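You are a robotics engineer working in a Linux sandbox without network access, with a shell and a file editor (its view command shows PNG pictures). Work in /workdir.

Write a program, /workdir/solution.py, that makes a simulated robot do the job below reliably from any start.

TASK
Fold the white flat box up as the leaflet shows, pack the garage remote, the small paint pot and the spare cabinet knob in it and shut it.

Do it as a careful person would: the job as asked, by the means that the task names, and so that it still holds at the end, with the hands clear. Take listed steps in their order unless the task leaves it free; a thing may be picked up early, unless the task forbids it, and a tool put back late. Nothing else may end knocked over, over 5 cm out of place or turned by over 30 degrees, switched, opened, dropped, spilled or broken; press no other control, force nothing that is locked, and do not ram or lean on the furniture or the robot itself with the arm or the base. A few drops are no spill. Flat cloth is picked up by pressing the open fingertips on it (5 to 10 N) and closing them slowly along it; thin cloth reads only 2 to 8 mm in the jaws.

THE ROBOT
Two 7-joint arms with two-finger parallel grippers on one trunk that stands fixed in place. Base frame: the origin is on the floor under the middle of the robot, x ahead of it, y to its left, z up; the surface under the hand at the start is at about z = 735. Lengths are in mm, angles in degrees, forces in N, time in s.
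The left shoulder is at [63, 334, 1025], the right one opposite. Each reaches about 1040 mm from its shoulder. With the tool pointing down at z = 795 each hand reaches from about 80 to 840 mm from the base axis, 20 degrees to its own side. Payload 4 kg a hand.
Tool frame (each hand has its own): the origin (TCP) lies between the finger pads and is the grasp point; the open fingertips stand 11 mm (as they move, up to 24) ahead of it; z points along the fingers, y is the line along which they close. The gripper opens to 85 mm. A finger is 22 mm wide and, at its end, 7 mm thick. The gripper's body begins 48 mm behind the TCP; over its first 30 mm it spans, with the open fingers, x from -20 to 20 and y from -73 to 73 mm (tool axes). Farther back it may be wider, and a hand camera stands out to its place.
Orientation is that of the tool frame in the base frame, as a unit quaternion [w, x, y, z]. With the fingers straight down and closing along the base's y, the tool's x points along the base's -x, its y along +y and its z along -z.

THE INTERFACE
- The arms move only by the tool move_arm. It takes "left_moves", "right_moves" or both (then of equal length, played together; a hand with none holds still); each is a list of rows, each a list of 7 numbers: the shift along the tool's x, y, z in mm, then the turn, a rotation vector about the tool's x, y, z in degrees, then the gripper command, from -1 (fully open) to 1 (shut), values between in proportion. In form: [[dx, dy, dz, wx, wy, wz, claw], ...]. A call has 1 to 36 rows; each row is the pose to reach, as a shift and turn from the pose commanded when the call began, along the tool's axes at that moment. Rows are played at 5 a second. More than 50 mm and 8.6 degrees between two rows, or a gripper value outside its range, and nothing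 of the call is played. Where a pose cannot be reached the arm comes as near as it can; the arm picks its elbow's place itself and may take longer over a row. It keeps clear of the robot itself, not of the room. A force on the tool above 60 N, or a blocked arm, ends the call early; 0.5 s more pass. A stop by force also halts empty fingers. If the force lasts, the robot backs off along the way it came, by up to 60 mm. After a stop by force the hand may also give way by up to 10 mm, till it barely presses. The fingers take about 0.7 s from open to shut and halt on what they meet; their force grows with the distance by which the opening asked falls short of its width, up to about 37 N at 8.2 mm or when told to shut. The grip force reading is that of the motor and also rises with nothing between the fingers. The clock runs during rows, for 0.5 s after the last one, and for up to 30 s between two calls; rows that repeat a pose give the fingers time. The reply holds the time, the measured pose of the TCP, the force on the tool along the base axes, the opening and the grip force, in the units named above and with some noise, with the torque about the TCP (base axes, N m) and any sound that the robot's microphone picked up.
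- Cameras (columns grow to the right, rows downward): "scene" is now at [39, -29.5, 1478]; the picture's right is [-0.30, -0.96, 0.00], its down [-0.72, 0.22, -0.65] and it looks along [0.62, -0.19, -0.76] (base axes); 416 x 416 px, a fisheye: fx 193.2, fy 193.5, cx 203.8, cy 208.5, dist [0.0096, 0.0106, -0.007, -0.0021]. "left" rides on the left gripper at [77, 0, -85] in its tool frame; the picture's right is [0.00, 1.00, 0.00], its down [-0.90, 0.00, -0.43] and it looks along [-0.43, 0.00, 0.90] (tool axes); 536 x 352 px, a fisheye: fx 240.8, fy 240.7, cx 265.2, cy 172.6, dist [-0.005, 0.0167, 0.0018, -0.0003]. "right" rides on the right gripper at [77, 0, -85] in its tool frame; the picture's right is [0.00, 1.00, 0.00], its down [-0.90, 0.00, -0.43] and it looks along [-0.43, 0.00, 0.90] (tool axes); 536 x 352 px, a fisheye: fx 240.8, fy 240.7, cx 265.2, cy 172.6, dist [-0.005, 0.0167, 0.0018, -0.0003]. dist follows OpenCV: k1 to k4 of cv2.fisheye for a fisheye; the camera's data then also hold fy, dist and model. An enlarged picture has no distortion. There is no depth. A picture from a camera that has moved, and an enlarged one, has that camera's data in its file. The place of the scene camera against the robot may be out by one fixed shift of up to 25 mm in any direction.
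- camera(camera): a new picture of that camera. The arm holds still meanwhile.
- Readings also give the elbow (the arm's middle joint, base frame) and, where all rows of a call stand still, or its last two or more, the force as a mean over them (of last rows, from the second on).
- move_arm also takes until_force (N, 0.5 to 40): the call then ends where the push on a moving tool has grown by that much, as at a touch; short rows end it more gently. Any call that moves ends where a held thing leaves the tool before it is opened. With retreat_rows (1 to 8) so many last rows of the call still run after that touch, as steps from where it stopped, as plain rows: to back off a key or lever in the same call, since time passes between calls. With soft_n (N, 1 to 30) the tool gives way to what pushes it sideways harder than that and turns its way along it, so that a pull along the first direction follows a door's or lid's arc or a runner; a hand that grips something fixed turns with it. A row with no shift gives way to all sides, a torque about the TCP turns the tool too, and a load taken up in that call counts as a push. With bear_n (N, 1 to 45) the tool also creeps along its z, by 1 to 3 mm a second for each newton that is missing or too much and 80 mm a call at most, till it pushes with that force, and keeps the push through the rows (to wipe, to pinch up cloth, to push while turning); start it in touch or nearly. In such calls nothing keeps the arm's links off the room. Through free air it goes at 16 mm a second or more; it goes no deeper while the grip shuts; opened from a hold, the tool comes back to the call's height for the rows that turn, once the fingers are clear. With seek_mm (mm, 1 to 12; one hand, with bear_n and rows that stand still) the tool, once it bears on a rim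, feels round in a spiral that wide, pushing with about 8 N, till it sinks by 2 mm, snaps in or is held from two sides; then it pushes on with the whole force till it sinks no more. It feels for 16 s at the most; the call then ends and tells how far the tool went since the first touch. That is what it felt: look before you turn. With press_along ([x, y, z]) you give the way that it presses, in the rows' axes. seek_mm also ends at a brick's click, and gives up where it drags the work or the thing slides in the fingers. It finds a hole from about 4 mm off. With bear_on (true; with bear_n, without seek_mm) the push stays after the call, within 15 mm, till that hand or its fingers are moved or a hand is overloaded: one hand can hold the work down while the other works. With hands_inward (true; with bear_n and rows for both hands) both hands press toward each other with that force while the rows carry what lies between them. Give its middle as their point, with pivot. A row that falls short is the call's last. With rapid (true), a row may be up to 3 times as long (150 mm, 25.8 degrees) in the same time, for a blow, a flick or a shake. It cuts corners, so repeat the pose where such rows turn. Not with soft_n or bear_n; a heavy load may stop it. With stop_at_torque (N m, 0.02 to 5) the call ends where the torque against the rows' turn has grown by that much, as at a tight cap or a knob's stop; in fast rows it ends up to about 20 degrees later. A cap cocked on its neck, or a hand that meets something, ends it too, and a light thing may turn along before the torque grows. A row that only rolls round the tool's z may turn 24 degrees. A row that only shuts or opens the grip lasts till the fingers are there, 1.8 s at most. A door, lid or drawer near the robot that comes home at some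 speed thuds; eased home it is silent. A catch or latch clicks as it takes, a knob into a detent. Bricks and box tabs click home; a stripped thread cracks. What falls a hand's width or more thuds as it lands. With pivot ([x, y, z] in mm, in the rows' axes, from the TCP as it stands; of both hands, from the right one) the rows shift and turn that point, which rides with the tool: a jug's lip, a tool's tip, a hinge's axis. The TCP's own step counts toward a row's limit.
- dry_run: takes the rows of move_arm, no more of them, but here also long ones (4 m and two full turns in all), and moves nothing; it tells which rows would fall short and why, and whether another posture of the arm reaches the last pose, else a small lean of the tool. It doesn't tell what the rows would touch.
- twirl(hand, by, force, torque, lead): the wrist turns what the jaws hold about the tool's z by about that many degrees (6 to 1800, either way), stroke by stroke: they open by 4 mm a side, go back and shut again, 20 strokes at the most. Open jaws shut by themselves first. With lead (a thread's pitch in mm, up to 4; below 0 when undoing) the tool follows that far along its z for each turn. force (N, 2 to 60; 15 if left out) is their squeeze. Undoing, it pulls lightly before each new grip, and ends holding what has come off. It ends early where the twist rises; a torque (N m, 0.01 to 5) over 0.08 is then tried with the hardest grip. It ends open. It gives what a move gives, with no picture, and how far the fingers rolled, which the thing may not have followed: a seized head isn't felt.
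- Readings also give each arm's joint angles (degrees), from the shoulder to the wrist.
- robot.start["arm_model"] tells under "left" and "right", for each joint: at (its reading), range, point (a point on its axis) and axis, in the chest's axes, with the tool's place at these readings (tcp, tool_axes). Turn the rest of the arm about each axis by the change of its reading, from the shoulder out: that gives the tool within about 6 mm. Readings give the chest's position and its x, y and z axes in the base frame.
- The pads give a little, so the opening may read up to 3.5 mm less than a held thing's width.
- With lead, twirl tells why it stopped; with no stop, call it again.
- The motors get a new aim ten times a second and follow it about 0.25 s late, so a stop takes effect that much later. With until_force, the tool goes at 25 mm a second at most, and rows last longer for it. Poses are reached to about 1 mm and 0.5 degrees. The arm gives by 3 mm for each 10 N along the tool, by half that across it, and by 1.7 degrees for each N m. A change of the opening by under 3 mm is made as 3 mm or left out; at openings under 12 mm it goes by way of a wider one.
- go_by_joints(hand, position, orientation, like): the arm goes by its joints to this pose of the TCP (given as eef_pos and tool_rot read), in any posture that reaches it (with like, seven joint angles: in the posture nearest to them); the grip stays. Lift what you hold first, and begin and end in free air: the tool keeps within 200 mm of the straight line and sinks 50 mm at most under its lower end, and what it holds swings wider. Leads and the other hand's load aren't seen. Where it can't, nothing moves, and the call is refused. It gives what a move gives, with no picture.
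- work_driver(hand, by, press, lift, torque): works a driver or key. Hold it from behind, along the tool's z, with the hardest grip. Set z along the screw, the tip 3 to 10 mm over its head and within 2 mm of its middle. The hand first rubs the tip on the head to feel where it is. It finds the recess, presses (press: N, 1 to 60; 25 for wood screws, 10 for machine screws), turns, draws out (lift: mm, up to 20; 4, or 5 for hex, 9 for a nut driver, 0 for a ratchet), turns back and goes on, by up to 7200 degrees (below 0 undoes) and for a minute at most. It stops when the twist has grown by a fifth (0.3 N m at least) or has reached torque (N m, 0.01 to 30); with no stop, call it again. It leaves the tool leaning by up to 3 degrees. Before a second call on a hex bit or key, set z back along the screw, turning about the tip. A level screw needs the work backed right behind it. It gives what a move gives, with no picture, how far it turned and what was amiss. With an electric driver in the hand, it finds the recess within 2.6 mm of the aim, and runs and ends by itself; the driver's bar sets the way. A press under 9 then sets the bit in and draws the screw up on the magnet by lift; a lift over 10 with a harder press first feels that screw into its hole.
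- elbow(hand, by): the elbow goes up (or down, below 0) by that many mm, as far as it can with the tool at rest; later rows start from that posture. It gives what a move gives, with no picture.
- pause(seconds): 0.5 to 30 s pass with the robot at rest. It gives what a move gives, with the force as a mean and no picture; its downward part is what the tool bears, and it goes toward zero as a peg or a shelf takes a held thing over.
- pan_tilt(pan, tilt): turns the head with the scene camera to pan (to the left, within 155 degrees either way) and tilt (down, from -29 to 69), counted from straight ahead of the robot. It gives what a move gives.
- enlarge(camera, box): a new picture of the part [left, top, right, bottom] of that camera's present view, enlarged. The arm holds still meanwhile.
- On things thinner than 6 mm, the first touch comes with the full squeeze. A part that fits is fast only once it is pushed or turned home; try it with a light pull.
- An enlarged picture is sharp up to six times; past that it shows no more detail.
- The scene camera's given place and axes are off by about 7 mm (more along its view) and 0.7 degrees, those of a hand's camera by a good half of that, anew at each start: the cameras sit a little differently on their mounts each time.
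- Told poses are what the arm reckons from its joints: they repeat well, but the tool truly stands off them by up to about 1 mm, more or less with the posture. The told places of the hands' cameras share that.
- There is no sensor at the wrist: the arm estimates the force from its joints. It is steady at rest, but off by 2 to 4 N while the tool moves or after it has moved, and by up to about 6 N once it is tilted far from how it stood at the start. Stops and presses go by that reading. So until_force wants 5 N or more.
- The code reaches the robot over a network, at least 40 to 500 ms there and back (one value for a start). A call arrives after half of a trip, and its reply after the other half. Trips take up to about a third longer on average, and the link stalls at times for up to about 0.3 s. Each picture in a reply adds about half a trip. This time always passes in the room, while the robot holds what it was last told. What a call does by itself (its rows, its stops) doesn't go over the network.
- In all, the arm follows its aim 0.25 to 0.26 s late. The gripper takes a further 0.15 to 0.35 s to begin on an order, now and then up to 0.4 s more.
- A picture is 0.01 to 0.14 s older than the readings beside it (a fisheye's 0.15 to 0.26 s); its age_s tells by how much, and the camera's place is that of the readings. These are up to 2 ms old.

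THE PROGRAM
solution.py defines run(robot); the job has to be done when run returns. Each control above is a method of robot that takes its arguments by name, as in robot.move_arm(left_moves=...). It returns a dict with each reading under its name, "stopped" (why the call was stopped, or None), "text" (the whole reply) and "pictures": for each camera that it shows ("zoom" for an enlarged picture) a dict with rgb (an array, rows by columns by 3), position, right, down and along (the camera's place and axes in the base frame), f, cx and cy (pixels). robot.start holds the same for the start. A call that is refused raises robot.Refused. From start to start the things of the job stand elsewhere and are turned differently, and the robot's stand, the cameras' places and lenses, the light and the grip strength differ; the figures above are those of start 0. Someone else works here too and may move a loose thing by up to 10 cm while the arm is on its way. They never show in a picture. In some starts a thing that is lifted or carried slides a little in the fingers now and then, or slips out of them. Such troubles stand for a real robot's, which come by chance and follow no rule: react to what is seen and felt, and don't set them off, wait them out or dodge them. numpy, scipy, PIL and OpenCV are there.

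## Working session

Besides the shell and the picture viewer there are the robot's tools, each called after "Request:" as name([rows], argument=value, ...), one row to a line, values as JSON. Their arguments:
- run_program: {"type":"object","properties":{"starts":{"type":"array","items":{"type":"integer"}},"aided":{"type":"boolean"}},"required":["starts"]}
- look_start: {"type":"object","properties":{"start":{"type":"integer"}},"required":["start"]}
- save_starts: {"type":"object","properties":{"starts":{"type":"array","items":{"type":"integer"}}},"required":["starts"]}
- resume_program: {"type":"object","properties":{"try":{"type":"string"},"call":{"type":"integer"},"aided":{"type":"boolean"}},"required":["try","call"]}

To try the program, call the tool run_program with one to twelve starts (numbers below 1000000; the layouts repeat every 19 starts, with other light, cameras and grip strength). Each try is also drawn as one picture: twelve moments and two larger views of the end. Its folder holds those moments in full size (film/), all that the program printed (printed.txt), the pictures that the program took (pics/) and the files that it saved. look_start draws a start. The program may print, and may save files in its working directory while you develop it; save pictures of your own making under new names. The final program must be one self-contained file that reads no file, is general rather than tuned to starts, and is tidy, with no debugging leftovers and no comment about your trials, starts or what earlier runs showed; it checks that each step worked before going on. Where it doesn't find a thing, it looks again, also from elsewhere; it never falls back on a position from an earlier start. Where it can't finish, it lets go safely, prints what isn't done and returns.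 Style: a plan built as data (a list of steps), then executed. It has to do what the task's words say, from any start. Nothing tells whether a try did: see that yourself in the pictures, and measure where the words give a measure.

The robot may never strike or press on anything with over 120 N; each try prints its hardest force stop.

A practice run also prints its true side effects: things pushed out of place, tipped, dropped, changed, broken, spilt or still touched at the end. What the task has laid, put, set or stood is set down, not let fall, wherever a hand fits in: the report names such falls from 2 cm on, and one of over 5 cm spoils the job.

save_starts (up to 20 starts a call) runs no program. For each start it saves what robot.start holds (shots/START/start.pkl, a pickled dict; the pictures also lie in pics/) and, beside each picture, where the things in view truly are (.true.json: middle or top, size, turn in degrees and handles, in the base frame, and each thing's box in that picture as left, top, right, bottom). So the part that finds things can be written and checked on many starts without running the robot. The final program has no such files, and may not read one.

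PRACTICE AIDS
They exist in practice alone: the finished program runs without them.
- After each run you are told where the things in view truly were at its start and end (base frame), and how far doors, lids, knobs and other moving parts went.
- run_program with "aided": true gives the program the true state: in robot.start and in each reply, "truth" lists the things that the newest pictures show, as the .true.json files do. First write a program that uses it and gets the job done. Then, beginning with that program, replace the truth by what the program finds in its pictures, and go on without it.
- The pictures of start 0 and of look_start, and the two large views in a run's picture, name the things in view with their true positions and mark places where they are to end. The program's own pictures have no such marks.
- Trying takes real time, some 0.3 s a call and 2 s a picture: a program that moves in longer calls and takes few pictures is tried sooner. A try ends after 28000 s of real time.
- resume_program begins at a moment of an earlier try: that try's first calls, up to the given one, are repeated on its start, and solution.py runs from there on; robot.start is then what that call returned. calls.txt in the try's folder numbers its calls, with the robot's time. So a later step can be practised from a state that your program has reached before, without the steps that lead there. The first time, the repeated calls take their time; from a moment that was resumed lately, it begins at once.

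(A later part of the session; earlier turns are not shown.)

```bash
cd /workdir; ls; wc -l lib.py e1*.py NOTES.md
```

```text
NOTES.md
arm.py
dev.py
e1.py
e10.py
e11.py
e12.py
e13.py
e14.py
e15.py
e2.py
e3.py
e4.py
e5.py
e6.py
e7.py
e8.py
e9.py
items.py
keypts.json
last.sh
lay.py
lib.py
mk.sh
mont.py
pics
runs
shots
solution.py
start0
true_poses.npy
v
  427 lib.py
   22 e1.py
   11 e10.py
   15 e11.py
   10 e12.py
   29 e13.py
   14 e14.py
    8 e15.py
   39 NOTES.md
  575 total
```

View /workdir/v/a.png

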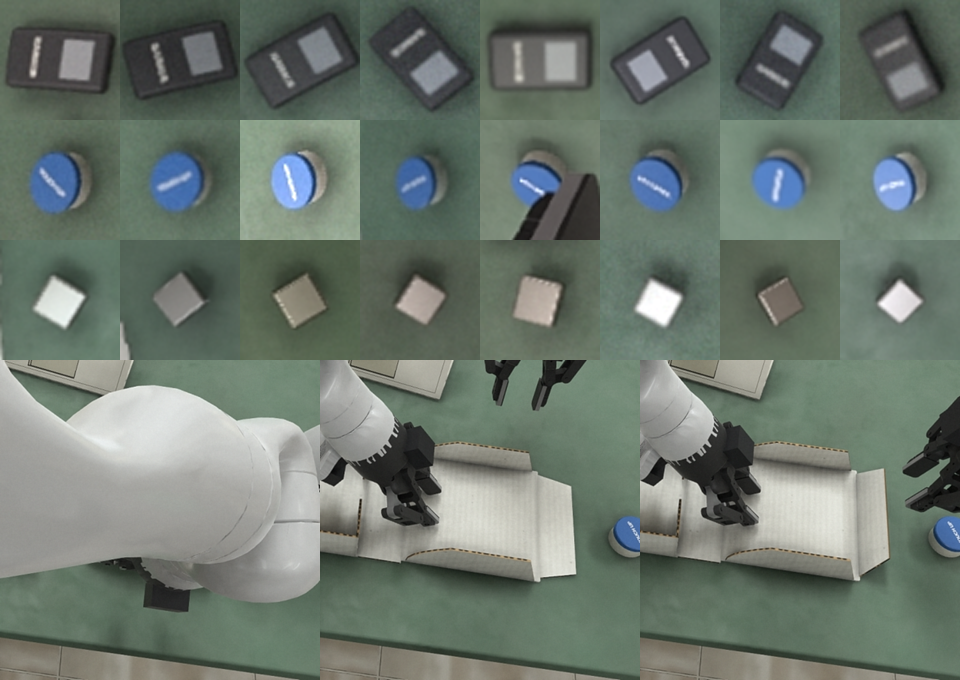

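```bash
cd /workdir; cat lib.py
```

```text
import numpy as np, json, pickle, cv2, re
from scipy.spatial.transform import Rotation as Rot
A=np.array
RESUME=None
_log=open('log.txt','a')
def log(*a):
    print(*a,file=_log); _log.flush()
def unit(v):
    v=np.asarray(v,float); return v/np.linalg.norm(v)
def rot(axis,deg):
    return Rot.from_rotvec(unit(axis)*np.radians(deg)).as_matrix()
X,Y,Z=np.eye(3)
def sind(a): return np.sin(np.radians(a))
def cosd(a): return np.cos(np.radians(a))
def tipz(gap):
    return 11+np.sqrt(57.5**2-(gap/2-5.5)**2)-44.0
def down(cam_deg, lean=0, lean_dir=0):
    """Tool pointing down, camera toward azimuth cam_deg, wrist leaning toward azimuth lean_dir."""
    x=A([cosd(cam_deg),sind(cam_deg),0]); z=-Z
    R=np.c_[x,np.cross(z,x),z]
    return rot([-sind(lean_dir),cosd(lean_dir),0],lean)@R
class Pose:
    def __init__(s,p,R,gap): s.p=A(p,float); s.R=R; s.gap=float(gap)
    def shifted(s,d): return Pose(s.p+A(d),s.R,s.gap)
    def grip(s,g): return Pose(s.p,s.R,g)
def between(a,b,t):
    w=Rot.from_matrix(a.R.T@b.R).as_rotvec()
    return Pose(a.p+(b.p-a.p)*t,a.R@Rot.from_rotvec(w*t).as_matrix(),a.gap+(b.gap-a.gap)*t)
def nsteps(a,b,mm,deg):
    return max(1,int(np.ceil(max(np.linalg.norm(b.p-a.p)/mm,np.degrees(Rot.from_matrix(a.R.T@b.R).magnitude())/deg)-1e-6)))
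class Rig:
    def __init__(s,robot):
        s.robot=robot; s.r=robot.start; s.cmd={}; s.n=0; s.T={}
        for h in ('left','right'): s.cmd[h]=s.meas(h)
        s.note(s.r,0); s.hist={}; s.keep={}
        if RESUME:
            s.n=RESUME['n']; s.keep=RESUME.get('keep',{})
            for h in ('left','right'): p,R,gp=RESUME[h]; s.cmd[h]=Pose(p,A(R),gp)
    def save(s):
        s.hist[s.n]={'n':s.n,'keep':dict(s.keep),**{h:[c.p.tolist(),c.R.tolist(),c.gap] for h,c in s.cmd.items()}}
        with open('state.jsonl','a') as f: f.write(json.dumps(s.hist[s.n])+'\n')
    def meas(s,h):
        q=s.r[h+'_tool_rot']
        return Pose(s.r[h+'_eef_pos'],Rot.from_quat([*q[1:],q[0]]).as_matrix(),min(85,max(0,s.r[h+'_finger_gap'])))
    def force(s,h): return A(s.r[h+'_contact_force'])
    def note(s,r,k=1):
        s.n+=k
        if 'left_eef_pos' in r: s.r=r
        s.fresh=set()
        for t in r.get('truth') or []:
            n=t['name'].replace('white flat box ','').replace('white flat ','')
            s.T[n]=t; s.fresh.add(n)
        return r
    def call(s,name,**kw):
        s.save()
        return s.note(getattr(s.robot,name)(**kw))
    def sync(s,h):
        m=s.meas(h); s.cmd[h]=Pose(m.p,m.R,s.cmd[h].gap)
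    def rows(s,h,poses):
        c=s.cmd[h]
        return [[*map(float,c.R.T@(q.p-c.p)),*map(float,Rot.from_matrix(c.R.T@q.R).as_rotvec(degrees=True)),float(np.clip(1-q.gap/42.5,-1,1))] for q in poses]
    def move(s,left=None,right=None,mm=40,deg=8,**kw):
        way={h:(w if isinstance(w,list) else [w]) for h,w in (('left',left),('right',right)) if w is not None}
        n=max(map(len,way.values()))
        dense={h:[] for h in way}; last={h:s.cmd[h] for h in way}
        for i in range(n):
            nxt={h:w[min(i,len(w)-1)] for h,w in way.items()}
            k=max(nsteps(last[h],nxt[h],mm,deg) for h in way)
            for h in way: dense[h]+=[between(last[h],nxt[h],(j+1)/k) for j in range(k)]
            last=nxt
        N=len(next(iter(dense.values()))); i=0
        while i<N:
            k=1
            while k<36 and i+k<N and all(nsteps(s.cmd[h],d[i+k],1e9,160)==1 for h,d in dense.items()): k+=1
            part={h:d[i:i+k] for h,d in dense.items()}
            r=s.call('move_arm',**{h+'_moves':s.rows(h,d) for h,d in part.items()},**kw)
            for h,d in part.items(): s.cmd[h]=d[-1]
            ex=s.extra(r)
            if ex: log('   #',s.n,ex)
            if r['stopped']:
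                was=dict(s.cmd)
                for h in s.cmd: s.sync(h)
                if 'left the tool' in r['text']:
                    k=i+int(re.search(r'row (\d+)',r['text']).group(1))
                    rest={h:dense[h][min(k,N-1):] if h in dense else [was[h]] for h in s.cmd}
                    return s.move(**rest,mm=mm,deg=deg,**kw)
                return r
            if 'short by' in r['text']:
                for h in dense:
                    if h+' hand out of reach' in r['text'] or len(dense)>1: s.sync(h)
                return r
            i+=k
        return r
    def posture(s,h,P,like):
        q=Rot.from_matrix(P.R).as_quat()
        r=s.call('go_by_joints',hand=h,position=P.p.tolist(),orientation=[float(q[3]),*map(float,q[:3])],like=like)
        s.sync(h); ex=s.extra(r)
        if ex: log('   #',s.n,ex)
    def extra(s,r):
        skip=('stops so far','t:','left_','right_','chest','head pan','left joints allow','right joints allow')
        return ' | '.join(l for l in r['text'].split('\n') if not l.startswith(skip))
    def pic(s,cam,box=None):
        r=s.call('camera',camera=cam) if box is None else s.call('enlarge',camera=cam,box=[int(b) for b in box])
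        return r['pictures'][cam if box is None else 'zoom']
def project(cam,P):
    d=np.asarray(P,float)-cam['position']
    x,y,z=d@cam['right'],d@cam['down'],d@cam['along']
    if cam.get('model')=='fisheye':
        r=np.hypot(x,y)+1e-9; t=np.arctan2(r,z); k=cam['dist']; t2=t*t
        g=t*(1+t2*(k[0]+t2*(k[1]+t2*(k[2]+t2*k[3]))))/r
    else: g=1/np.maximum(z,1e-6)
    return np.stack([cam['cx']+cam['f']*x*g,cam['cy']+cam.get('fy',cam['f'])*y*g],-1)
class Frame:
    def __init__(s,x,y,th,z=735.): s.o=A([x,y,z],float); s.th=th; s.R=rot(Z,th)
    def pt(s,p): return s.o+A(p,float)@s.R.T
    def loc(s,p): return (A(p,float)-s.o)@s.R
    def tip(s,p,R,gap=0,at=(0,0,0)):
        """Pose that puts the point `at` (tool axes, from the middle of the fingertips' end) at p."""
        R=s.R@R
        return Pose(s.pt(p)-R@(A(at)+Z*tipz(gap)),R,gap)
SH={'left side':'Ls','right side':'Rs','left front ear':'Lf','right front ear':'Rf','left back ear':'Lb','right back ear':'Rb','front wall':'FW','wall top':'WT','inner wall':'IW','back wall':'BW','lid':'Lid','lid flap':'Fl','left lid wing':'Lw','right lid wing':'Rw'}
_seen={}
def fmt(v,d=1): return ','.join(f'{x:.{d}f}' for x in v)
def status(g,B,tag='',hands='',tip=False):
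    o=f"[{g.n}] {tag}"
    for h in ('left','right'):
        if h[0] not in hands: continue
        m=g.meas(h); e=(m.p-g.cmd[h].p)@B.R
        o+=f" {h[0].upper()}:"+(f"tip({fmt(B.loc(m.p+m.R@Z*tipz(m.gap)))}) g{m.gap} " if tip else '')+f"e({fmt(e)}) F({fmt(g.force(h)@B.R)})"
    for k,v in SH.items():
        if k in g.fresh:
            a=round(g.T[k]['now'])
            if a!=_seen.get(k,0): o+=f" {v}={a}"; _seen[k]=a
    if 'box' in g.fresh:
        b=g.T['box']; t=f" box({fmt(b['centre'],0)}) y{b['yaw']:.0f} t{b['tilt']}"
        if t!=_seen.get('box'): o+=t; _seen['box']=t
    log(o)
def zoom_at(g,cam,c,P,half):
    u,v=project(c,P)
    hy=half*(1 if cam=='scene' else 352/536)
    return g.pic(cam,[u-half,v-hy,u+half,v+hy])
def true_frame(start):
    p=np.load('/workdir/true_poses.npy')[start]
    return Frame(p[0],p[1],np.degrees(p[2]))
def sub(B,x,y,deg):
    p=B.pt([x,y,0]); return Frame(p[0],p[1],B.th+deg,p[2])
def boxframe(g,B=None):
    """dev: box frame from the truth"""
    b=g.T['box']; th=b['yaw']%360-180
    ds=[]
    for n,t in g.T.items():
        if n in g.fresh and n in ('front wall','back wall'): ds.append((A(t['pivot'][:2]),1 if n=='front wall' else -1))
    if len(ds)==2:
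        d=sum(p*s for p,s in ds); t2=np.degrees(np.arctan2(-d[0],d[1])); th=(th+t2)/2
    return Frame(*b['centre'][:2],th)
def go(g,h,w,**kw): return g.move(**{h:w},**kw)
def tip_of(g,h,at=(0,0,0)):
    m=g.meas(h); return m.p+m.R@(A(at)+Z*tipz(g.cmd[h].gap))
def lowest(R,gap):
    """Height of the fingertips' middle above their lowest corner."""
    return 11*abs(R[2,0])+(gap/2+6.5)*abs(R[2,1])
def hold(g,h,B,xy,R,gap=0,newtons=32,against=(0,0),z=2.8,via=70):
    z0=z+lowest(R,gap)
    go(g,h,B.tip([*xy,via],R,gap)); go(g,h,B.tip([*xy,z0+4],R,gap),mm=15); f0=g.force(h)
    go(g,h,B.tip([*xy,z0-3],R,gap),mm=3)
    want=B.R@A([*against,newtons])
    for i in range(3):
        miss=want-(g.force(h)-f0)
        if i and np.abs(miss).max()<2: break
        go(g,h,g.cmd[h].shifted(-miss*A([.6,.6,.47])),mm=4)
    log(f'   hold {h} F',fmt((g.force(h)-f0)@B.R),'e',fmt((g.meas(h).p-g.cmd[h].p)@B.R))
def unhold(g,h,up=70):
    m=g.meas(h); c=g.cmd[h]
    go(g,h,[Pose(m.p+Z*2,c.R,c.gap)],mm=5); go(g,h,[Pose(m.p+Z*up,c.R,c.gap)],mm=25)
class Edge:
    """Finger poses at a panel's edge; frame E has its origin under the hinge and x toward the blank's middle."""
    def __init__(s,E,L,flip=False,first=1,gap=46,y=0): s.E=E; s.L=L; s.flip=flip; s.first=first; s.gap=gap; s.b=gap/2+6; s.y=y
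    def at(s,f): return (11,-f*s.first*s.b,0) if s.flip else (-11,f*s.first*s.b,0)
    def pose(s,x,z,yaw=0,roll=0,lean=0,f=0):
        R=rot(Z,yaw*s.first)@rot(X,roll*s.first)@down(0 if s.flip else 180,lean,180)
        return s.E.tip([x,s.y+f*s.first*s.b,z],R,s.gap,s.at(f))
    def arc(s,a,d=14,lean=None,L=None):
        L=L or s.L
        lean=np.clip(75-a,-15,20) if lean is None else lean
        m=max(a,90-lean)
        return s.pose(-L*cosd(a)-1.4*sind(a)+d*cosd(m),1.4+L*sind(a)-1.4*cosd(a)-d*sind(m),0,0,lean,0)
def catch(g,h,e,push=11):
    P=e.pose; L=e.L
    go(g,h,P(-L-8,70,-5,0,1,1)); go(g,h,P(-L-8,5,-5,0,1,1),mm=20); go(g,h,[P(-L-8,-1,-5,0,1,1),P(-L-5,-1,-5,0,1,1)],mm=3); f0=g.force(h)
    x=-L+6
    for i in range(3):
        go(g,h,P(x,-1,-5,0,1,1),mm=3); F=-((g.force(h)-f0)@e.E.R)[0]
        edge=e.E.loc(tip_of(g,h,e.at(1)))
        log(f'   press x{x+L:.1f} F{F:.1f} edge',fmt(edge+[L,0,0]))
        if F>push-1.5: break
        x+=(push-F)*1.1
    go(g,h,[P(x,5,-5,3,1,1),P(x,10,-5,7,3,1),P(x,10,0,7,3,1),P(x,3,4,7,3,-1)],mm=3,deg=3)
    log('   caught F',fmt((g.force(h)-f0)@e.E.R),'e',fmt((g.meas(h).p-g.cmd[h].p)@e.E.R))
    return x
def raise_panel(g,h,e,x,top,d=14):
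    P=e.pose; k=e.L/53.6
    w=[P(x+dx*k,z*k,4*(1-i/7),7*(1-i/7),lean,-1) for i,(dx,z,lean) in enumerate(((0,8,8),(1,13,14),(2,18,20),(4,23,20),(7,27,20),(10,30,20),(13,33,20)))]
    go(g,h,w+[e.arc(a,d) for a in range(70,top+1,5)],mm=6)


SHOULDER={'left':A([63,334]),'right':A([63,-334])}
def wrap(a): return (a+180)%360-180
def heading(v): return np.degrees(np.arctan2(v[1],v[0]))
def swing_twist(R):
    n=np.cross(-Z,R[:,2]); sw=n/max(np.linalg.norm(n),1e-9)*np.arccos(np.clip(-R[2,2],-1,1))
    return sw,heading(Rot.from_rotvec(-sw).apply(R[:,0]))
def route(g,h,goal,over=110):
    """Up, across (rolling the way the wrist allows) and down."""
    c=g.cmd[h]; top=735+over
    a=A([*c.p[:2],max(c.p[2],top)]); b=A([*goal.p[:2],max(goal.p[2],top)])
    (s0,t0),(s1,t1)=swing_twist(c.R),swing_twist(goal.R)
    radial=lambda P: heading((P.p-300*P.R[:,2])[:2]-SHOULDER[h])
    sgn=-1 if h=='left' else 1; j=g.r[h+'_joint angles'][6]
    d=min((wrap(t1-t0)+k for k in (-360,0,360)),key=lambda d:abs(j+sgn*(d-wrap(radial(goal)-radial(c)))))
    return [Pose(a,c.R,c.gap)]+[Pose(a+(b-a)*t,Rot.from_rotvec(s0+(s1-s0)*t).as_matrix()@down(t0+d*t),c.gap+(goal.gap-c.gap)*t) for t in (.25,.5,.75,1)]+[goal]
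def travel(g,over=110,**goals):
    return g.move(**{h:route(g,h,P,over) for h,P in goals.items()},mm=45)
HOME={'left':Pose([400,330,960],down(0),46),'right':Pose([400,-330,960],down(0),46)}
def ready(g):
    travel(g,250,**HOME)
    for h in HOME: g.posture(h,HOME[h],[0,15,0,100,0,65,0])
def hold(g,h,B,xy,R,gap=0,newtons=32,against=(0,0),z=2.8):
    z0=z+lowest(R,gap)
    travel(g,**{h:B.tip([*xy,z0+25],R,gap)}); go(g,h,B.tip([*xy,z0+4],R,gap),mm=10); f0=g.force(h)
    go(g,h,B.tip([*xy,z0-3],R,gap),mm=3)
    want=B.R@A([*against,newtons])
    for i in range(3):
        miss=want-(g.force(h)-f0)
        if i and np.abs(miss).max()<2: break
        go(g,h,g.cmd[h].shifted(-miss*A([.6,.6,.47])),mm=4)
    log(f'   hold {h} F',fmt((g.force(h)-f0)@B.R),'e',fmt((g.meas(h).p-g.cmd[h].p)@B.R))
def catch(g,h,e,push=11):
    P=e.pose; L=e.L
    travel(g,**{h:P(-L-8,25,-5,0,1,1)}); go(g,h,[P(-L-8,5,-5,0,1,1)],mm=10); go(g,h,[P(-L-8,-1,-5,0,1,1),P(-L-5,-1,-5,0,1,1)],mm=3); f0=g.force(h)
    x=-L+push*.5
    for i in range(3):
        go(g,h,P(x,-1,-5,0,1,1),mm=3); F=-((g.force(h)-f0)@e.E.R)[0]
        edge=e.E.loc(tip_of(g,h,e.at(1)))
        log(f'   press x{x+L:.1f} F{F:.1f} edge',fmt(edge+[L,0,0]))
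        if F>push-1.5: break
        x+=(push-F)*1.1
    go(g,h,[P(x,5,-5,3,1,1),P(x,10,-5,7,3,1),P(x,10,0,7,3,1),P(x,3,4,7,3,-1)],mm=3,deg=3)
    log('   caught F',fmt((g.force(h)-f0)@e.E.R),'e',fmt((g.meas(h).p-g.cmd[h].p)@e.E.R))
    return x
def drag(g,B,T,pl=(0,60),pr=(0,-250)):
    RL=down(20,15,90); RR=down(-20,15,270)
    P=lambda F,xy,R,z: Frame(*F.pt([*xy,0])[:2],0).tip([0,0,z+lowest(R,0)],R,0)
    travel(g,left=P(B,pl,RL,30),right=P(B,pr,RR,30)); g.move(left=P(B,pl,RL,7),right=P(B,pr,RR,7),mm=15)
    g.move(left=P(B,pl,RL,-1.5),right=P(B,pr,RR,-1.5),mm=3)
    Fs=[Frame(*(B.o+(T.o-B.o)*t)[:2],B.th+(T.th-B.th)*t) for t in np.linspace(0,1,7)[1:]]
    g.move(left=[P(F,pl,RL,-1.5) for F in Fs],right=[P(F,pr,RR,-1.5) for F in Fs],mm=10); status(g,B,'dragged','lr')
    ml,mr=g.meas('left'),g.meas('right')
    g.move(left=[Pose(ml.p+Z*k,RL,0) for k in (2,60)],right=[Pose(mr.p+Z*k,RR,0) for k in (2,60)],mm=15)
def see(g,B,at=(0,0,20),half=45):
    if 'sc' not in g.__dict__: g.sc=g.pic('scene')
    return zoom_at(g,'scene',g.sc,B.pt(at),half)

def catch(g,h,e,push=11,L=None):
    P=e.pose; L=L or e.L; tip=lambda: e.E.loc(tip_of(g,h,e.at(1)))
    travel(g,**{h:P(-L-8,25,-5,0,1,1)}); go(g,h,[P(-L-8,4,-5,0,1,1)],mm=10); f0=g.force(h)
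    go(g,h,[P(-L-8,-3,-5,0,1,1)],mm=3); z0=tip()[2]; log(f'   table z{z0:.1f} F',fmt((g.force(h)-f0)@e.E.R))
    x=-L+push*.4; z=z0-2.5
    for i in range(4):
        go(g,h,P(x,z,-5,0,1,1),mm=3); F=(g.force(h)-f0)@e.E.R
        log(f'   press x{x+L:.1f} z{z:.1f} F',fmt(F),'edge',fmt(tip()+[L,0,0]))
        if -F[0]>push-1.5: break
        x+=min(5,(push+F[0])*1.1); z-=max(0,tip()[2]-z0)*2
    go(g,h,[P(x,z0+5,-5,3,1,1),P(x,z0+10,-5,7,3,1),P(x,z0+10,0,7,3,1),P(x,z0+3,4,7,3,-1)],mm=3,deg=3)
    log('   caught F',fmt((g.force(h)-f0)@e.E.R),'e',fmt((g.meas(h).p-g.cmd[h].p)@e.E.R))
    return x
def under(e,x):
    k=53.6/e.L
    return [e.pose(x+dx*k,z,4*(1-i/7),7*(1-i/7),lean,-1) for i,(dx,z,lean) in enumerate(((0,8,8),(1,13,14),(2,18,20),(4,23,20),(7,27,20),(10,30,20),(13,33,20)))]
def sides(g,top=152,wait=10):
    B=boxframe(g); hold(g,'right',B,(0,-50),down(270,30,270),40,32,(-3,0))
    for sx in (-1,1):
        B=boxframe(g)
        e=Edge(sub(B,sx*86.4,0,90+sx*90),53.6,flip=True,first=sx,y=sx*21)
        x=catch(g,'left',e); status(g,B,'caught')
        g.move(left=under(e,x),mm=6); status(g,B,'raised','l')
        e.E=sub(boxframe(g),sx*86.4,0,90+sx*90); w=[]
        for a in range(top-80,top+1,5):
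            e.y=-sx*np.interp(a,[70,105],[-21,40]); w.append(e.arc(a))
        g.move(left=w,mm=8); status(g,B,'over','lr'); g.call('pause',seconds=wait); status(g,B,'held')
        g.move(left=[e.arc(a) for a in range(top-10,55,-10)],mm=12); status(g,B,'released','r')
        g.move(left=g.cmd['left'].shifted([0,0,70])); see(g,B); status(g,B,'up')
    unhold(g,'right')
def ear_pose(B,sx,sy,e,gap,z=30,r=36,out=0):
    d=A([-sx*sind(e),sy*cosd(e),0]); az=heading(-sx*d)
    return B.tip(A([sx*(86.4+out),sy*88.2,z])+r*d,down(az),gap)
def ear(g,h,sx,sy,top=152):
    B=boxframe(g); P=lambda *a,**k: ear_pose(B,sx,sy,*a,**k)
    travel(g,**{h:P(0,60,70,out=14)}); go(g,h,P(0,60,out=14),mm=12)
    go(g,h,[P(0,20,out=5),P(0,0),P(0,0),P(0,0)],mm=12); status(g,B,f'pinched gap {g.r[h+"_finger_gap"]} {g.r[h+"_grip_force"]}',h[0])
    go(g,h,[P(e,0) for e in range(0,top+1,4)],deg=8)
    go(g,h,[P(e,0) for e in range(top,89,-8)]+[P(90,20),P(90,30),P(90,30),P(90,30,90)],mm=20); status(g,B,'   rel')

def ear(g,h,sx,sy,top=152,wait=0,r=44,z=26):
    B=boxframe(g); P=lambda e,gap,z=z,out=0: ear_pose(B,sx,sy,e,gap,z,r,out)
    travel(g,**{h:P(0,70,70,out=17)}); go(g,h,P(0,70,out=17),mm=12)
    go(g,h,[P(0,20,out=5),P(0,0),P(0,0),P(0,0)],mm=12); status(g,B,f'pinched gap {g.r[h+"_finger_gap"]} {g.r[h+"_grip_force"]}',h[0])
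    go(g,h,[P(e,0) for e in np.linspace(0,top,30)],deg=8); status(g,B,'   top',h[0])
    if wait: g.call('pause',seconds=wait)
    go(g,h,[P(e,0) for e in np.linspace(top,95,10)]+[P(95,20),P(95,30),P(95,30),P(95,30,90)],mm=20); status(g,B,'   rel')
def strip(fw,wt,iw,rho):
    """(y,z) of the inner wall's outer face, rho from its crease"""
    a,b,c=fw,fw+wt,fw+wt+iw; u=lambda t:A([cosd(t),sind(t)])
    return A([91.6,1.4])+53*u(a)+6.9*u(b)+rho*u(c)+1.4*u(c-90)
def front_up(g):
    h='left'; B=boxframe(g); hold(g,'right',B,(0,-40),down(270,18,270),0,25); B=boxframe(g)
    e=Edge(sub(B,0,91.6,-90),111.1,gap=30)
    x=catch(g,h,e,6); status(g,B,'caught')
    g.move(left=under(e,x),mm=6); status(g,B,'raised','l')
    g.move(left=[e.arc(a,16) for a in range(30,76,5)],mm=8); status(g,B,'75','l')
    def stick(y,z,turn,gap=0):
        R=down(90-turn); w=11*abs(R[1,0])+(gap/2+7)*abs(R[1,1])
        return B.tip([0,y+w,z],R,gap)
    y75=91.6+95*cosd(75)+2
    g.move(left=[stick(y75,92,0),stick(y75,92,0)]+[stick(y75,92,t) for t in range(15,91,15)],deg=8)
    g.move(left=[stick(91.6+95*cosd(a)+1.4,95*sind(a),90) for a in (80,85,90)],mm=6); status(g,B,'90','l')

def under(e,x):
    k=53.6/e.L
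    return [e.pose(x+dx*k,z,4*(1-i/7),7*(1-i/7),lean,-1) for i,(dx,z,lean) in enumerate(((0,6,9),(1,10,16),(2.5,14,22),(4,18,22),(6,21,22),(9,23,22),(12,24,22)))]
def sides(g,top=160,wait=15):
    B=boxframe(g); hold(g,'right',B,(0,-50),down(270,30,270),40,32,(-3,0))
    for sx in (-1,1):
        B=boxframe(g)
        e=Edge(sub(B,sx*86.4,0,90+sx*90),53.6,flip=True,first=sx,y=sx*21)
        x=catch(g,'left',e,12); status(g,B,'caught')
        g.move(left=under(e,x),mm=6); status(g,B,'raised','l')
        e.E=sub(boxframe(g),sx*86.4,0,90+sx*90); w=[]
        for a in range(55,top+1,5):
            e.y=-sx*np.interp(a,[70,105],[-21,40]); w.append(e.arc(a,np.interp(a,[90,130],[18,14])))
        g.move(left=w[:4],mm=8); status(g,B,'70','l')
        g.move(left=w[4:],mm=8); status(g,B,'over','lr'); g.call('pause',seconds=wait); status(g,B,'held')
        g.move(left=[e.arc(a) for a in range(top-10,55,-10)],mm=12); status(g,B,'released','r')
        g.move(left=g.cmd['left'].shifted([0,0,70])); see(g,B); status(g,B,'up')
    unhold(g,'right')
def roll_in(g):
    B=boxframe(g); h='left'
    def stick(q,rho=26,gap=0,dz=-3):
        y,z=strip(*q,rho); return B.tip([0,y+7+gap/2,z+dz],down(0),gap)
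    g.move(left=stick((91,10,9),34),mm=5)
    for w in (((91,25,10),(91,42,10)),((90,55,10),(89,68,10)),((88,80,10),(88,90,12))):
        g.move(left=[stick(q) for q in w],mm=4); status(g,B,f'{w[-1]}','l')
    g.move(left=[stick((87,80,8),36,gap=k,dz=0) for k in (0,14,30,45,54,54,54)],mm=20); status(g,B,'opened','l')
    def strad(q,rho=36,dz=-2.5):
        yi,z=strip(*q,rho); yo=93+54*cosd(q[0])+np.interp(z,[40,54],[0,6])
        return B.tip([0,(yi+yo)/2,z+dz],down(0),yo-yi)
    for w,rho,dz in ((((88,86,16),(88,88,26)),38,-2.5),(((88,88,36),(88,88,46)),42,-2.5),(((89,88,56),(89,88,64)),46,-1),(((89,84,74),(90,80,84)),46,1)):
        g.move(left=[strad(q,rho,dz) for q in w]+[strad(w[-1],rho,dz)]*2,mm=4); status(g,B,f'{w[-1]} gap {g.r["left_finger_gap"]} {g.r["left_grip_force"]}','l')
    log('before pinch',g.n)
    P=strad((90,74,106),46,5).grip(0)
    g.move(left=[P]*5); status(g,B,f'pinch gap {g.r["left_finger_gap"]} {g.r["left_grip_force"]}','l')
    for i in range(5):
        if g.r["left_finger_gap"]<12: break
        g.call('pause',seconds=5); status(g,B,f'pinch gap {g.r["left_finger_gap"]} {g.r["left_grip_force"]}','l')
    g.move(left=[P.shifted([0,0,-12])]+[P.grip(30)]*4+[P.grip(30).shifted([0,0,80])],mm=20); unhold(g,'right'); see(g,B,(0,90,40),30); status(g,B,'front done')

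def lid_axes(a,b):
    return A([0,-91.6-53*cosd(a),1.4+53*sind(a)]),A([0,-cosd(a+b),sind(a+b)]),A([0,sind(a+b),cosd(a+b)])
def tool(x,z): return np.c_[x,np.cross(z,x),z]
def ang(g,n): return g.T[n]['now']
def lid_up(g):
    h='right'; B=boxframe(g)
    e=Edge(sub(B,0,-91.6,90),271.9,gap=30)
    x=catch(g,h,e,5); status(g,B,'caught')
    g.move(right=under(e,x),mm=6); status(g,B,'raised','r')
    g.move(right=[e.arc(a,18) for a in range(12,31,3)],mm=12); status(g,B,'30','r')
    g.move(right=[e.arc(a,22) for a in range(35,101,5)],mm=16); status(g,B,'100','r')
    g.call('pause',seconds=5)
    g.move(right=[e.arc(a,22) for a in range(95,34,-5)],mm=25); status(g,B,'back','r')
    g.move(right=g.cmd[h].shifted([0,-50,20])); see(g,B,(0,-150,80),50); status(g,B,'lid rests')
def wing(g,sx,top=100):
    B=boxframe(g); a,b=ang(g,'back wall'),ang(g,'lid'); H,u,n=lid_axes(a,b)
    def P(e,gap,s=134):
        w=sx*X*cosd(e)+n*sind(e); return B.tip(H+sx*82*X+s*u+26*w,tool(sx*w,-u),gap)
    travel(g,260,right=P(0,60,240)); g.move(right=[P(0,60)]+[P(0,0)]*5,mm=20); status(g,B,f'wing pinched {g.r["right_finger_gap"]}','r')
    g.move(right=[P(e,0) for e in np.linspace(0,top,20)]); status(g,B,'wing top','r')
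    g.move(right=[P(e,0) for e in np.linspace(top,55,6)]+[P(55,24)]*3+[P(55,24,240)],mm=20); status(g,B,'wing rel')
def flap(g,top=130):
    B=boxframe(g); a,b=ang(g,'back wall'),ang(g,'lid')
    def P(f,gap,a=a,r=20):
        H,u,n=lid_axes(a,b); d=u*cosd(f)+n*sind(f); return B.tip(H+172.9*u+r*d,tool(X,-d),gap)
    g.move(right=[P(0,60,r=70),P(0,60)]+[P(0,0)]*5,mm=20); status(g,B,f'flap pinched {g.r["right_finger_gap"]}','r')
    A_=lambda f: np.interp(f,[40,top],[a,20])
    g.move(right=[P(f,0,A_(f)) for f in np.linspace(0,top,30)]); status(g,B,'flap top','r'); log(g.r['right_joint angles'])
    g.move(right=[P(f,0,np.interp(f,[68,top],[a,20])) for f in np.linspace(top,68,10)]+[P(68,30)]*3+[P(68,30,r=90)],mm=20); status(g,B,'flap rel')

def tray(g):
    B=boxframe(g)
    travel(g,left=B.tip([-70,150,120],down(0),46))
    sides(g,155,25); log('sides done',g.n)
    hold(g,'right',boxframe(g),(0,-200),down(270,20,270),0,15)
    ear(g,'left',-1,1,164,8); ear(g,'left',1,1,164,8); unhold(g,'right'); 
    hold(g,'left',boxframe(g),(0,150),down(90,20,90),0,15)
    ear(g,'right',-1,-1,166,15); ear(g,'right',1,-1,166,15); unhold(g,'left'); see(g,boxframe(g)); status(g,B,'ears done')
    front_up(g); roll_in(g)
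def raw(g,tag,h='right',ks=('back wall','lid','lid flap','left lid wing','right lid wing','left back ear','right back ear')):
    B=g.B
    log(f"[{g.n}] {tag} tip({fmt(B.loc(tip_of(g,h)))}) F({fmt(g.force(h)@B.R)})",' '.join(f"{SH[k]}={g.T[k]['now']:.1f}{'' if k in g.fresh else '?'}" for k in ks if k in g.T),'box',fmt(g.T['box']['centre'],0),g.T['box']['tilt'])
def fold(g,h,mk,L,top,wait,y0=0,y1=0,push=11,**kw):
    e=Edge(mk(boxframe(g)),L,y=y0,**kw)
    x=catch(g,h,e,push); status(g,g.B,'caught')
    go(g,h,under(e,x),mm=6); status(g,g.B,'raised',h[0])
    e.E=mk(boxframe(g)); w=[]
    for a in range(55,top+1,5):
        e.y=np.interp(a,[70,105],[y0,y1]); w.append(e.arc(a,np.interp(a,[90,130],[16,12])))
    go(g,h,w[:4],mm=8); status(g,g.B,'70',h[0])
    go(g,h,w[4:],mm=8); status(g,g.B,'over','lr')
    if wait: g.call('pause',seconds=wait)
    go(g,h,[e.arc(a) for a in range(top-10,45,-10)],mm=12)
    go(g,h,g.cmd[h].shifted([0,0,70])); see(g,g.B,(0,-230,20)); status(g,g.B,'up')
def park(g,*hs): travel(g,200,**{h:HOME[h] for h in hs})
KS=('back wall','lid','lid flap','left lid wing','right lid wing')
def lid_tip(B,a,b,s,lean,fwd=0,dn=0):
    H,u,n=lid_axes(a,b); R=down(270,lean,270)
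    return B.tip(H+s*u-n*(1.4+11*abs(R[:,0]@n))+Y*fwd+n*dn,R,0)
def flap_tip(B,b,f,r,off=0,lean=35):
    H,u,n=lid_axes(90,b); d=u*cosd(f)+n*sind(f); m=u*sind(f)-n*cosd(f)
    return B.tip(H+172.9*u+r*d+m*(1.4+off),down(90,lean,90),0,(-11,0,0))
```

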